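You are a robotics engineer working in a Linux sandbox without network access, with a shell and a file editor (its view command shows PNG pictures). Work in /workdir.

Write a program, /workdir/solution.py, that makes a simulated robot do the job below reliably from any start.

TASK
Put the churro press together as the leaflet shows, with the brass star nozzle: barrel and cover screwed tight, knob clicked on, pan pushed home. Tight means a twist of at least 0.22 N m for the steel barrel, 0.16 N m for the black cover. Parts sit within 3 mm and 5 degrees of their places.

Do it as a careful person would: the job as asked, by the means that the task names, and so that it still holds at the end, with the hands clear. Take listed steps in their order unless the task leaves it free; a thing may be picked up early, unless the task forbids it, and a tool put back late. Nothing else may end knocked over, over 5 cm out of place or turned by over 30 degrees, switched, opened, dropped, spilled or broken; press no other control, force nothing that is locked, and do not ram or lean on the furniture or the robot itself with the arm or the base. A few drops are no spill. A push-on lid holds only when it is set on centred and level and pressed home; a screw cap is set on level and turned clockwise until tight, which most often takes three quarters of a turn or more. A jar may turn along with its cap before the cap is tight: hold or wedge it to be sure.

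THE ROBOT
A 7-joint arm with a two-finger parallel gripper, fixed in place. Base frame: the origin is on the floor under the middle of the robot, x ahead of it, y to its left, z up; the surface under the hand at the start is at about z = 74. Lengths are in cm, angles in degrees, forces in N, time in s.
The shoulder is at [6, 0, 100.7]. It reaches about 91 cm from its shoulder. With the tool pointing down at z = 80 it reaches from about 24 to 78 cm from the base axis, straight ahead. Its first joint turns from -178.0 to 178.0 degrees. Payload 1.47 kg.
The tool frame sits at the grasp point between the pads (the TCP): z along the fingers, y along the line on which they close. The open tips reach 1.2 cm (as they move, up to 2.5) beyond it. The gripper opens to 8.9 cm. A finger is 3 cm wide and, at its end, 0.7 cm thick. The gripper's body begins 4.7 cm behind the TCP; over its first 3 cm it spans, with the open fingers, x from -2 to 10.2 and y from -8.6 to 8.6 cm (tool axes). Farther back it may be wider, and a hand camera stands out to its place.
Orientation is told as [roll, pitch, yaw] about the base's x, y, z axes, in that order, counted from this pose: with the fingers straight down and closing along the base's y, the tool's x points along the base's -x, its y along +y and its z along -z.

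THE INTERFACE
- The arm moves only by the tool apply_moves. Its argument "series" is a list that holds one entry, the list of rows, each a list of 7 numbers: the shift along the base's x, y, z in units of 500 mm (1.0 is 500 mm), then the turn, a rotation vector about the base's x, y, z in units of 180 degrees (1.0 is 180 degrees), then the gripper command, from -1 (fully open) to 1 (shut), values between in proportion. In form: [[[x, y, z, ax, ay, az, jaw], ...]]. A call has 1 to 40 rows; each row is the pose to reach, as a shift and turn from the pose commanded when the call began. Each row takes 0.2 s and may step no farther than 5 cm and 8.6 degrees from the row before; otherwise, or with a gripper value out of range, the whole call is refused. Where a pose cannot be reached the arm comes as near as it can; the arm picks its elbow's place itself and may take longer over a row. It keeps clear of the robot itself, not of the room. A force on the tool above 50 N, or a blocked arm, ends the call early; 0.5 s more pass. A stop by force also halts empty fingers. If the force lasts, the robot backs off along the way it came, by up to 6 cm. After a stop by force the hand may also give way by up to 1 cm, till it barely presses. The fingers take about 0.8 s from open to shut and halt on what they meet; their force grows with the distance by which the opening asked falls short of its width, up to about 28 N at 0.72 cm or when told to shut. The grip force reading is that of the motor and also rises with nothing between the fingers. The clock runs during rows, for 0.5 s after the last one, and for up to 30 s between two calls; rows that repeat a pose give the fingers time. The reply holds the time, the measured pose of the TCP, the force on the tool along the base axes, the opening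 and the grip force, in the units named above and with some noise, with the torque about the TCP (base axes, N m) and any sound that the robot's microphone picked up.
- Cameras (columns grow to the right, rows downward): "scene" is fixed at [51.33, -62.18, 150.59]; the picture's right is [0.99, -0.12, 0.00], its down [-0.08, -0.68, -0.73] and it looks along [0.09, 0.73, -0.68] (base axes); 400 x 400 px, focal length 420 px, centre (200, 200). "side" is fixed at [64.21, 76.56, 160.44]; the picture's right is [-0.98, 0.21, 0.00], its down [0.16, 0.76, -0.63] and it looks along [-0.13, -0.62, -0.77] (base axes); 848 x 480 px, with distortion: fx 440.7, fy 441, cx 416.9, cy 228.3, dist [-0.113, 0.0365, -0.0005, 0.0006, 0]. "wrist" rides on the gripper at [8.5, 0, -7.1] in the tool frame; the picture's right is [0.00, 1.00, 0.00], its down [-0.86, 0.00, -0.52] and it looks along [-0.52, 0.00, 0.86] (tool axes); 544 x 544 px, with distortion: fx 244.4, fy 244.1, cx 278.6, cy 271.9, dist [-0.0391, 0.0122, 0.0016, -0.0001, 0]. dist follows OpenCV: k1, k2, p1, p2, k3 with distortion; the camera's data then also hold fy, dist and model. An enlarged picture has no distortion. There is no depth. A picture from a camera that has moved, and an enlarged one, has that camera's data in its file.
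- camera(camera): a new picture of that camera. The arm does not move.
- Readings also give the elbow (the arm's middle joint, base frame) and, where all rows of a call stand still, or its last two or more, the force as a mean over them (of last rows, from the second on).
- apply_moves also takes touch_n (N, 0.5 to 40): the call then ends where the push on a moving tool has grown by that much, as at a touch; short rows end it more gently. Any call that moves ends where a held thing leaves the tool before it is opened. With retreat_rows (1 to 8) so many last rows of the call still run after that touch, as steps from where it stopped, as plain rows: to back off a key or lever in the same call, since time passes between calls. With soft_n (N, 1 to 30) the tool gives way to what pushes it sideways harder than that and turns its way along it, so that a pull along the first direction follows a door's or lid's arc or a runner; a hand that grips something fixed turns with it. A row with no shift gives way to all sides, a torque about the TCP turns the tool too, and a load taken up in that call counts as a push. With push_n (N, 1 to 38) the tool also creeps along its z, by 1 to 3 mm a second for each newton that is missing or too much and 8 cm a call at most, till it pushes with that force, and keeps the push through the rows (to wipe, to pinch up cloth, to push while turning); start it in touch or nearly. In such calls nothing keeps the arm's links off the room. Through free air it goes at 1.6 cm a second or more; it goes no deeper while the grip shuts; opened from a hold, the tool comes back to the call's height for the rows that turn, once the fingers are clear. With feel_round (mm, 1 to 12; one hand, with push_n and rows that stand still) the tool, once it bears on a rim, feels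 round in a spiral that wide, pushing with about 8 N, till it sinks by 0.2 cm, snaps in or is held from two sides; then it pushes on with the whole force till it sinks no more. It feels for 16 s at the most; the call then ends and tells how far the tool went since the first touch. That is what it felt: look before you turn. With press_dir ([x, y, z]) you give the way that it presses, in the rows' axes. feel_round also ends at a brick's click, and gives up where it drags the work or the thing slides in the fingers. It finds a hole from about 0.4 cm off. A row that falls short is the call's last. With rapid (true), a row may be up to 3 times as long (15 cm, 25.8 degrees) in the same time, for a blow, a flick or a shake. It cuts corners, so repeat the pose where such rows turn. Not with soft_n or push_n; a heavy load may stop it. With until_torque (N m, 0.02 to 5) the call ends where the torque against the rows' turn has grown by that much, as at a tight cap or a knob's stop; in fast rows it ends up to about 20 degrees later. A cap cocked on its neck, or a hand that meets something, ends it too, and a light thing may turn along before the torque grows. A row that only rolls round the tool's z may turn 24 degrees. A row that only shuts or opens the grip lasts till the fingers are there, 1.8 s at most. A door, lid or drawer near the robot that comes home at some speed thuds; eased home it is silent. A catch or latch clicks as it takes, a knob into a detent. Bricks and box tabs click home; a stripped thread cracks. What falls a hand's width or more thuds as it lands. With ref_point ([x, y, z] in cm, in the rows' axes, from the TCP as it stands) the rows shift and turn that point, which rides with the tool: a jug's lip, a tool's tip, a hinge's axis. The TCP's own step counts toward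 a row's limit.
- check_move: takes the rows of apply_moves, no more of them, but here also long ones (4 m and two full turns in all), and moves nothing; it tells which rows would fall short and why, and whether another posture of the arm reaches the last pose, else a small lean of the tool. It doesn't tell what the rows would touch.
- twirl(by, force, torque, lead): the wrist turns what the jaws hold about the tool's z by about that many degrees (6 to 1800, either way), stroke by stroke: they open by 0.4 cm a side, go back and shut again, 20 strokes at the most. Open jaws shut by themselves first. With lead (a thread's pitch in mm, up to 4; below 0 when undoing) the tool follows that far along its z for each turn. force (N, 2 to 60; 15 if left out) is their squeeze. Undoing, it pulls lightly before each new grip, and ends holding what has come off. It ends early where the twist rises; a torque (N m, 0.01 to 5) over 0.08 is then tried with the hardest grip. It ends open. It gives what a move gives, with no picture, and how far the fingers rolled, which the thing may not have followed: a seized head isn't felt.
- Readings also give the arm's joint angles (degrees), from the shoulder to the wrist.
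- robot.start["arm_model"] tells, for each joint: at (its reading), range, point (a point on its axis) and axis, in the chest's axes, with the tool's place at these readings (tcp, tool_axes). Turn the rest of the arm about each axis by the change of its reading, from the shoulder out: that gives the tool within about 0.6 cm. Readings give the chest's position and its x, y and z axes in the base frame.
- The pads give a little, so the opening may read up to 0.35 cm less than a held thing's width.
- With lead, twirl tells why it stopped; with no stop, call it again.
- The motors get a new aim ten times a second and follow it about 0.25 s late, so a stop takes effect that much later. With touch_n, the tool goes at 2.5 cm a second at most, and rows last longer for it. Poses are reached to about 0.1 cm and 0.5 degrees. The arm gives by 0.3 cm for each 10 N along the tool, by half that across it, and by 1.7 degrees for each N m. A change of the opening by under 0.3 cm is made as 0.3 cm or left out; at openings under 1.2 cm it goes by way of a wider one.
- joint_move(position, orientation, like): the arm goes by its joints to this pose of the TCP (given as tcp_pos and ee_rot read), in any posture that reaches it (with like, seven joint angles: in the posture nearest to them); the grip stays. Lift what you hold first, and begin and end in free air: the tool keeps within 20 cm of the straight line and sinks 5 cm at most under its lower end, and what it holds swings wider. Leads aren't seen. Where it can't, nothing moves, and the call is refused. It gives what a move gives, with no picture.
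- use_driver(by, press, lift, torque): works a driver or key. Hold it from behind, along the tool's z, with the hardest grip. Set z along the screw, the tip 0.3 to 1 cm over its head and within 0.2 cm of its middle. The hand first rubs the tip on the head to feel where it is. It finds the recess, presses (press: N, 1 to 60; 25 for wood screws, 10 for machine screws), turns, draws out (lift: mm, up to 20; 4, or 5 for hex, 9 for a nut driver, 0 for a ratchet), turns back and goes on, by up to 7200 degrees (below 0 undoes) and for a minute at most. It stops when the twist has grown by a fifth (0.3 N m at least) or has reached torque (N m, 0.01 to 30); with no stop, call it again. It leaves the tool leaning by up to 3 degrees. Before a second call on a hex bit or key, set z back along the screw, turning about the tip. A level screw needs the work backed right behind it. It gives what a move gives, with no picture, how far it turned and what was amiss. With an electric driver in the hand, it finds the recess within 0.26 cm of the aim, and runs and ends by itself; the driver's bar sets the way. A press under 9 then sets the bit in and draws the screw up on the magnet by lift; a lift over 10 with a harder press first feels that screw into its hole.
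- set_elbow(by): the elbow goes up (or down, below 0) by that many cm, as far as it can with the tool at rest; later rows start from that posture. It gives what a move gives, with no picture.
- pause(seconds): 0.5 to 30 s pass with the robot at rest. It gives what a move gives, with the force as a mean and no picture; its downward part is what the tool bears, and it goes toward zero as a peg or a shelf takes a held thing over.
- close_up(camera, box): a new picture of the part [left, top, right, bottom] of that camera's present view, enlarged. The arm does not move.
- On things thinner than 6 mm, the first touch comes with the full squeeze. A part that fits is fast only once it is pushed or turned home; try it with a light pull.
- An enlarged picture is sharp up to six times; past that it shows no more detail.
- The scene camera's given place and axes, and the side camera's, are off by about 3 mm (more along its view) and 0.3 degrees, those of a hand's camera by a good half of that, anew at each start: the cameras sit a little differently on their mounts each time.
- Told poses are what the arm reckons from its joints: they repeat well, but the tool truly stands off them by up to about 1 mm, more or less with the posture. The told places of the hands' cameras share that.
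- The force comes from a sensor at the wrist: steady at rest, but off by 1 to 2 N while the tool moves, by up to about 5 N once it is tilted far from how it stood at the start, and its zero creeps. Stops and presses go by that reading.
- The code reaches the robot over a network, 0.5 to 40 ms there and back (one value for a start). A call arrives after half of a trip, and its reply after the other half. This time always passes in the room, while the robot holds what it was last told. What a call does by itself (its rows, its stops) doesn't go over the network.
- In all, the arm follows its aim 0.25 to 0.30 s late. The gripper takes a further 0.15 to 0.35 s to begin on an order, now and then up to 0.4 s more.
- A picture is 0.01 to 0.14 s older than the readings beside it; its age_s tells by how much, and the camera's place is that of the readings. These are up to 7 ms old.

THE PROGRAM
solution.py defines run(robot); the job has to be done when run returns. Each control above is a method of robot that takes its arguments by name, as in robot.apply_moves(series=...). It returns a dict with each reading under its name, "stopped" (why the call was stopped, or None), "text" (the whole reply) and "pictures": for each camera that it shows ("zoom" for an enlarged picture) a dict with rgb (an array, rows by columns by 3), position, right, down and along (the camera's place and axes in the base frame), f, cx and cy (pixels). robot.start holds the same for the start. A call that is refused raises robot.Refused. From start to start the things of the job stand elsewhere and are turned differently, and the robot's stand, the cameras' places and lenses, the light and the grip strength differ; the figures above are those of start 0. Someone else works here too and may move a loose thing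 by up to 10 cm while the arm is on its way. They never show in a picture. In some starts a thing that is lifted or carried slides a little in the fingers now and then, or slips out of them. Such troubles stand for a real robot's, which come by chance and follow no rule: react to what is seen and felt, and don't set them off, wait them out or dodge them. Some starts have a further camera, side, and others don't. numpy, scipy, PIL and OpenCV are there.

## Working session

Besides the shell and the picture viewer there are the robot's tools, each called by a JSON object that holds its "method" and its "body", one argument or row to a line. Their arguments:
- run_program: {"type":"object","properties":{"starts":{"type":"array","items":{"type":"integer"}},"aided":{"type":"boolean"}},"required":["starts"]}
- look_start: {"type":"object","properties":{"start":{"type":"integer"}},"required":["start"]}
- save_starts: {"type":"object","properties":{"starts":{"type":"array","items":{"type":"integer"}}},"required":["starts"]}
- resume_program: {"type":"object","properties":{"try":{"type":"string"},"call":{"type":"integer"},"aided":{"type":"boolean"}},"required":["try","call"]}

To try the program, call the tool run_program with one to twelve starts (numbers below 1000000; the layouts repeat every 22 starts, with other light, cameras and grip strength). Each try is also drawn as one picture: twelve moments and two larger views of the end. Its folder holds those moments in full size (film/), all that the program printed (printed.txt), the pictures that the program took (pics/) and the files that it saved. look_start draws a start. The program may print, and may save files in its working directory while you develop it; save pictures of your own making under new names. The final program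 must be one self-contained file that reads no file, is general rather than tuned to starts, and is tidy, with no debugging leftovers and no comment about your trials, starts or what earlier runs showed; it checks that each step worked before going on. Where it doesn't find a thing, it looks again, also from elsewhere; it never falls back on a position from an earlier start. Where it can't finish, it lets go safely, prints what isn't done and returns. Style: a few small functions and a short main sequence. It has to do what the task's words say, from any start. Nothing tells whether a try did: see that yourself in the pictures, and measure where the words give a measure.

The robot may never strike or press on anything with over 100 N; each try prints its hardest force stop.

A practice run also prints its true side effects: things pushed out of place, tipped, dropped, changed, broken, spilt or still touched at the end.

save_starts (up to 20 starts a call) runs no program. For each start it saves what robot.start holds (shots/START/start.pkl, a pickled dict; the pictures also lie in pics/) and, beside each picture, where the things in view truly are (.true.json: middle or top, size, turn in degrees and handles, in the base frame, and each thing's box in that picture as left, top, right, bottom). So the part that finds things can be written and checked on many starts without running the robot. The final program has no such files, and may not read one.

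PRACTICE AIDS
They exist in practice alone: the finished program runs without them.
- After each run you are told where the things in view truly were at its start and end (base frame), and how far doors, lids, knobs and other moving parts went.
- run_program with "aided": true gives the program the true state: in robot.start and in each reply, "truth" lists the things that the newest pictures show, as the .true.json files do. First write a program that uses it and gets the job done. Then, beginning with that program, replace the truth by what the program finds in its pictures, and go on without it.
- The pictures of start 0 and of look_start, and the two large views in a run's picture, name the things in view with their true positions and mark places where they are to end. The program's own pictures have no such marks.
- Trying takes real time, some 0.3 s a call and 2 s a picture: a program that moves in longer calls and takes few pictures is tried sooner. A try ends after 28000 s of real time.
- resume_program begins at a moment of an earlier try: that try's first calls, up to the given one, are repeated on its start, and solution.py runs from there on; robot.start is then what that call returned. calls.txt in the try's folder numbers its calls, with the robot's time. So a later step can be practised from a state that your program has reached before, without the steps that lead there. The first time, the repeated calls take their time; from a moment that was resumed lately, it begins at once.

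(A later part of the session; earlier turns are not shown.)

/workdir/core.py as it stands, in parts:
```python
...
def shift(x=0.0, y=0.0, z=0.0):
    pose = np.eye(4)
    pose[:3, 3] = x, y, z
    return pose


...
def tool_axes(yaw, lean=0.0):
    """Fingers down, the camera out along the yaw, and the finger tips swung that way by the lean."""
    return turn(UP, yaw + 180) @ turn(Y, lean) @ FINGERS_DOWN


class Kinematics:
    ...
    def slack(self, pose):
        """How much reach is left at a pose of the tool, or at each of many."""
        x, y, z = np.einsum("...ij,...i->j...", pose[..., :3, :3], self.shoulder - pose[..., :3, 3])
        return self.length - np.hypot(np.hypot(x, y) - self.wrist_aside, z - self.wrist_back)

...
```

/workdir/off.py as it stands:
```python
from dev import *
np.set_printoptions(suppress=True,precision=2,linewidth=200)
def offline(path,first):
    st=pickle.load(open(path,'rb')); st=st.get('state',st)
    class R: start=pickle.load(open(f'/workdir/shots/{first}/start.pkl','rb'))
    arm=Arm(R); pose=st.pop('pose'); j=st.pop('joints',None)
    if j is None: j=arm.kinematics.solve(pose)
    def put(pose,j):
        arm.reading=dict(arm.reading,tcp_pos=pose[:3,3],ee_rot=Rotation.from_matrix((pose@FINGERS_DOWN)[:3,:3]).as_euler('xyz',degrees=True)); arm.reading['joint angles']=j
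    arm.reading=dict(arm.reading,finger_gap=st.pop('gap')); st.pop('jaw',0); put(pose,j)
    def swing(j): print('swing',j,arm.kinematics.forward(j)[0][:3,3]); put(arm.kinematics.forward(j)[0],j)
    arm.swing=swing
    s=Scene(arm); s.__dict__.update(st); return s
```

View /workdir/v/a.png

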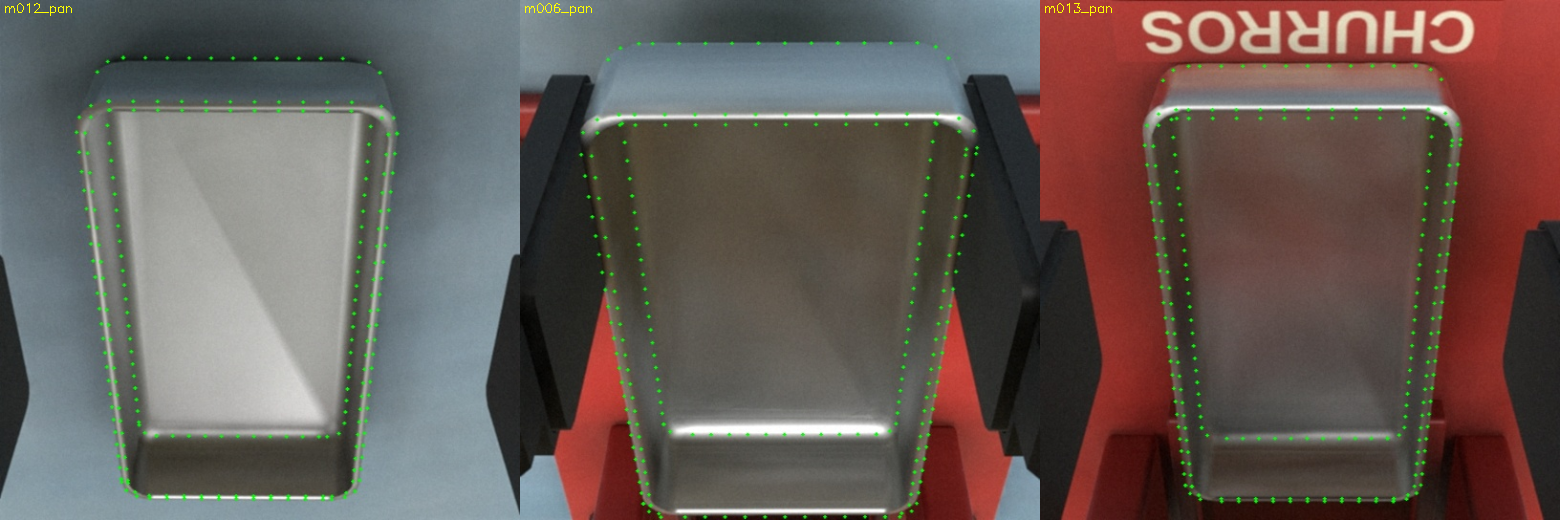

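```bash
cd /workdir && grep -l "snap" runs/*/printed.txt; for r in 015 016 017 018; do echo == $r; cut -c1-260 runs/${r}_start0/printed.txt | grep -v '^\(time\|tcp_pos\|ee_rot\|ft_\|mean\|finger\|gripper\|joint\|elbow\|chest\)' | tail -16; done
```

```text
runs/026_start0/printed.txt
== 015
[1] pause {'seconds': 0.5} [64.23  9.86 88.97] F [-0.1  0.2  0. ] T [-0.03 -0.01  0.  ] gap 1.57 0.0 
[2] apply {} [64.23  9.85 88.98] F [ 0.   0.1 -0.3] T [-0.02  0.01  0.  ] gap 3.97 0.0 
[4]   measure gasket  0.89 at [66.13  9.8  82.1 ] d [ 0.12 -0.14  0.01] turn [-0.33 -1.16 -0.  ]
[5] apply {'touch_n': 2} [66.01  9.97 85.53] F [-0.1 -0.1  0.4] T [0.01 0.   0.  ] gap 3.97 0.0 stopped in row 15: TOUCH
[5] 0.7211225658770104
[6] apply {'touch_n': 12} [66.02  9.98 85.31] F [-0.8 -0.2  1.2] T [-0.02 -0.04 -0.01] gap 3.97 0.0 stopped in row 14: TOUCH
[6] 0.5011225658770115
[8]   measure gasket  0.90 at [66.2   9.81 81.86] d [ 0.2  -0.13  0.47] turn [-0.28 -0.56 -0.  ]
[8] == gasket on t 190.9
== 016
[2] 0.651122565877003
[3] apply {'push_n': 5} [66.06 10.01 85.42] F [-0.6  0.3  5.1] T [ 0.03  0.   -0.02] gap 3.97 0.2 
[3] 0.611122565877011
[4] apply {'push_n': 10} [66.08 10.   85.4 ] F [-3.1  0.1  9.6] T [0.   0.08 0.  ] gap 4.05 2.1 
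[4] 0.591122565877015
[5] apply {'push_n': 15} [66.14 10.01 85.26] F [-3.2 -0.5 14.6] T [0.01 0.16 0.  ] gap 4.08 3.3 
[5] 0.4511225658770144
[6] apply {'push_n': 20} [66.23  9.99 84.81] F [-4.3 -0.7 20.4] T [-0.04  0.3   0.02] gap 4.16 4.8 
[6] 0.0011225658770115388
[7] apply {'push_n': 26} [66.27  9.99 84.79] F [-7.1 -1.1 26.8] T [-0.04  0.5   0.01] gap 4.24 6.7 
[7] -0.018877434122984482
[8] apply {'push_n': 32} [66.31  9.99 84.76] F [-9.8 -1.7 32.5] T [-0.05  0.8   0.01] gap 4.29 8.8 
[8] -0.04887743412298562
[9] apply {} [65.98  9.89 84.99] F [-0.2  0.1  0. ] T [-0.01 -0.03  0.  ] gap 3.97 0.0 stopped in row 3: the held thing left the tool; the commanded pose is now the measured one
[10]   measure gasket  0.89 at [66.19  9.89 81.37] d [ 0.13 -0.05 -0.02] turn [-0.23 -1.25 -0.01]
[10] == gasket on t 135.1
== 017
  File "solution.py", line 990, in travel
    arm.swing(end)
    ~~~~~~~~~^^^^^
  File "solution.py", line 447, in swing
    self.call("joint_move", position=pose[:3, 3].tolist(), orientation=angles.tolist(), like=joints.tolist())
    ~~~~~~~~~^^^^^^^^^^^^^^^^^^^^^^^^^^^^^^^^^^^^^^^^^^^^^^^^^^^^^^^^^^^^^^^^^^^^^^^^^^^^^^^^^^^^^^^^^^^^^^^^
  File "solution.py", line 1115, in call
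    r=_call(self,control,**k)
  File "solution.py", line 429, in call
    self.reading = self.ask(control, **arguments)
                   ~~~~~~~~^^^^^^^^^^^^^^^^^^^^^^
  File "solution.py", line 1112, in ask
    return _ask(self,control,**k)
  File "solution.py", line 426, in ask
    raise Setback(f"{control} was refused: {refusal}") from None
<run_path>.Setback: joint_move was refused: it found no way there; nothing moved
== 018
  File "solution.py", line 992, in travel
    arm.swing(end)
    ~~~~~~~~~^^^^^
  File "solution.py", line 449, in swing
    self.call("joint_move", position=pose[:3, 3].tolist(), orientation=angles.tolist(), like=stage.tolist())
    ~~~~~~~~~^^^^^^^^^^^^^^^^^^^^^^^^^^^^^^^^^^^^^^^^^^^^^^^^^^^^^^^^^^^^^^^^^^^^^^^^^^^^^^^^^^^^^^^^^^^^^^^
  File "solution.py", line 1117, in call
    r=_call(self,control,**k)
  File "solution.py", line 429, in call
    self.reading = self.ask(control, **arguments)
                   ~~~~~~~~^^^^^^^^^^^^^^^^^^^^^^
  File "solution.py", line 1114, in ask
    return _ask(self,control,**k)
  File "solution.py", line 426, in ask
    raise Setback(f"{control} was refused: {refusal}") from None
<run_path>.Setback: joint_move was refused: it found no way there; nothing moved
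```

```bash
cd /workdir && cat > o1.py <<'E'
from off import *
import json
sc=offline('runs/026_start0/s017.pkl',0); k=sc.arm.kinematics
print(k.length,k.wrist_back,k.wrist_aside)
for x,y in ((66,10),(71,10),(71,20)):
    print(x,y,[round(float(k.slack(shift(x,y,z)@tool_axes(15))),1) for z in (85,90,95,100,103,106)],[round(float(k.slack(shift(x,y,z)@tool_axes(15,10))),1) for z in (100,103,106)])
E
python3 o1.py; cat tp.py | head -50; cat dev.py
```

```text
64.87904932379313 -24.682116687534887 7.604900776664481
66 10 [10.9, 9.8, 8.4, 6.5, 5.2, 3.8] [11.0, 9.7, 8.2]
71 10 [6.0, 5.1, 3.7, 2.0, 0.8, -0.6] [6.4, 5.2, 3.9]
71 20 [3.8, 2.9, 1.6, -0.1, -1.3, -2.6] [4.4, 3.2, 1.9]
from dev import *
import sys
start=pickle.load(open('shots/0/start.pkl','rb'))
class A: kinematics=Kinematics(start)
STANDS={}
def scene_of(i,stand,leaf=None):
    sc=Scene(A()); T=truth(i)
    sc.stand=shift(*stand,TABLE); sc.table=np.float32([[34,-55],[100,-55],[100,70],[34,70]])
    sc.leaflet=leaf
    for n,t in T.items():
        tl=t.get('tilt',0); yaw=t['yaw']+(90 if n in('pan','nozzle block') else 0)
        sc.loose[n]=SHAPES[n].resting(*t['centre'][:2],sc.level_at(np.array(t['centre'])),tl,yaw)
    return sc
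def describe(p):
    a,b=p.start@p.hold,p.goal@p.hold
    f=lambda t:f"lean {tilt(t@FINGERS_DOWN):.0f} cam {heading(np.cross(t[:3,1],-UP)):.0f}"
    return f"cost {p.cost:.1f} final {p.final} pick[{f(a)}] put[{f(b)}] goal {p.goal[:3,3].round(1)} tilt {tilt(p.goal):.0f} tcp {p.hold[:3,3].round(2)} open {p.opening:.1f}"
if __name__=='__main__':
  for i in (1,4,6,8,9,13):
    a=FakeArm(); s0=Scene(a); views=[]
    for r in pickle.load(open(f'runs/007_start{i}/survey.pkl','rb')):
        a.show(r); views.append(s0.overview())
    s0.find_stand(views); s0.find_leaflet(views)
    sc=scene_of(i,np.round(s0.stand[:2,3]),s0.leaflet); sc.table=s0.table; print('layout',i,sc.stand[:2,3],sc.table.min(0),sc.table.max(0))
    for n in PARTS:
        for k in range(4):
            t0=time.time()
            try: p=make_plan(sc,n)
            except Setback as e: print('  ',n,e,round(time.time()-t0,1)); break
            print('  ',n,describe(p),round(time.time()-t0,1))
            sc.loose[n]=p.goal
            if p.final: break
        del sc.loose[n]; sc.fitted[n]=seat_pose(sc,n)
from core import *
import pickle,json,time,glob,re
np.set_printoptions(suppress=True,precision=3,linewidth=160)
NAMES={'brass star nozzle':'nozzle','orange gasket':'gasket','white plunger':'plunger','wooden palm disc':'disc','steel drip pan':'pan','steel barrel':'barrel','black cover':'cover','red knob':'knob','nozzle block':'nozzle block'}
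def truth(i):
    T={}
    for c in ['scene','wrist','side']:
        for t in json.load(open(f'shots/{i%22}/pics/000_{c}.true.json'))['things']:
            if t['name'] in NAMES: T[NAMES[t['name']]]=t
    return T
def pose_of(r):
    pose = shift(*r["tcp_pos"]); pose[:3, :3] = Rotation.from_euler("xyz", r["ee_rot"], degrees=True).as_matrix(); return pose @ FINGERS_DOWN
def draw(im,view,shape,pose,solids=None,col=(0,255,0),k=1):
    for u in view.outline(shape,pose,solids)[1]: cv2.circle(im,tuple(np.int32(((u+.5)*k-.5)*16)),10,col,-1,cv2.LINE_AA,4)
def bgr(view,k=1): return cv2.resize(np.uint8(np.clip(view.image[:,:,::-1],0,255)),None,fx=k,fy=k)
def grid(ims,cols,out,size=None):
    if size: ims=[cv2.resize(i,(size,size),interpolation=cv2.INTER_AREA) for i in ims]
    ims=list(ims)
    while len(ims)%cols: ims.append(np.zeros_like(ims[0]))
    cv2.imwrite(out,np.vstack([np.hstack(ims[i:i+cols]) for i in range(0,len(ims),cols)]))
class FakeArm:
    gap=8.88
    def show(s,r):
        s.r=r; v=View.of(r['pictures']['wrist'],np.zeros(3)); s.pose=v.camera@turn(UP,-90)@turn(Y,CAMERA_LEAN)@shift(*-CAMERA)
    def ask(s,*a,**k): return s.r
```

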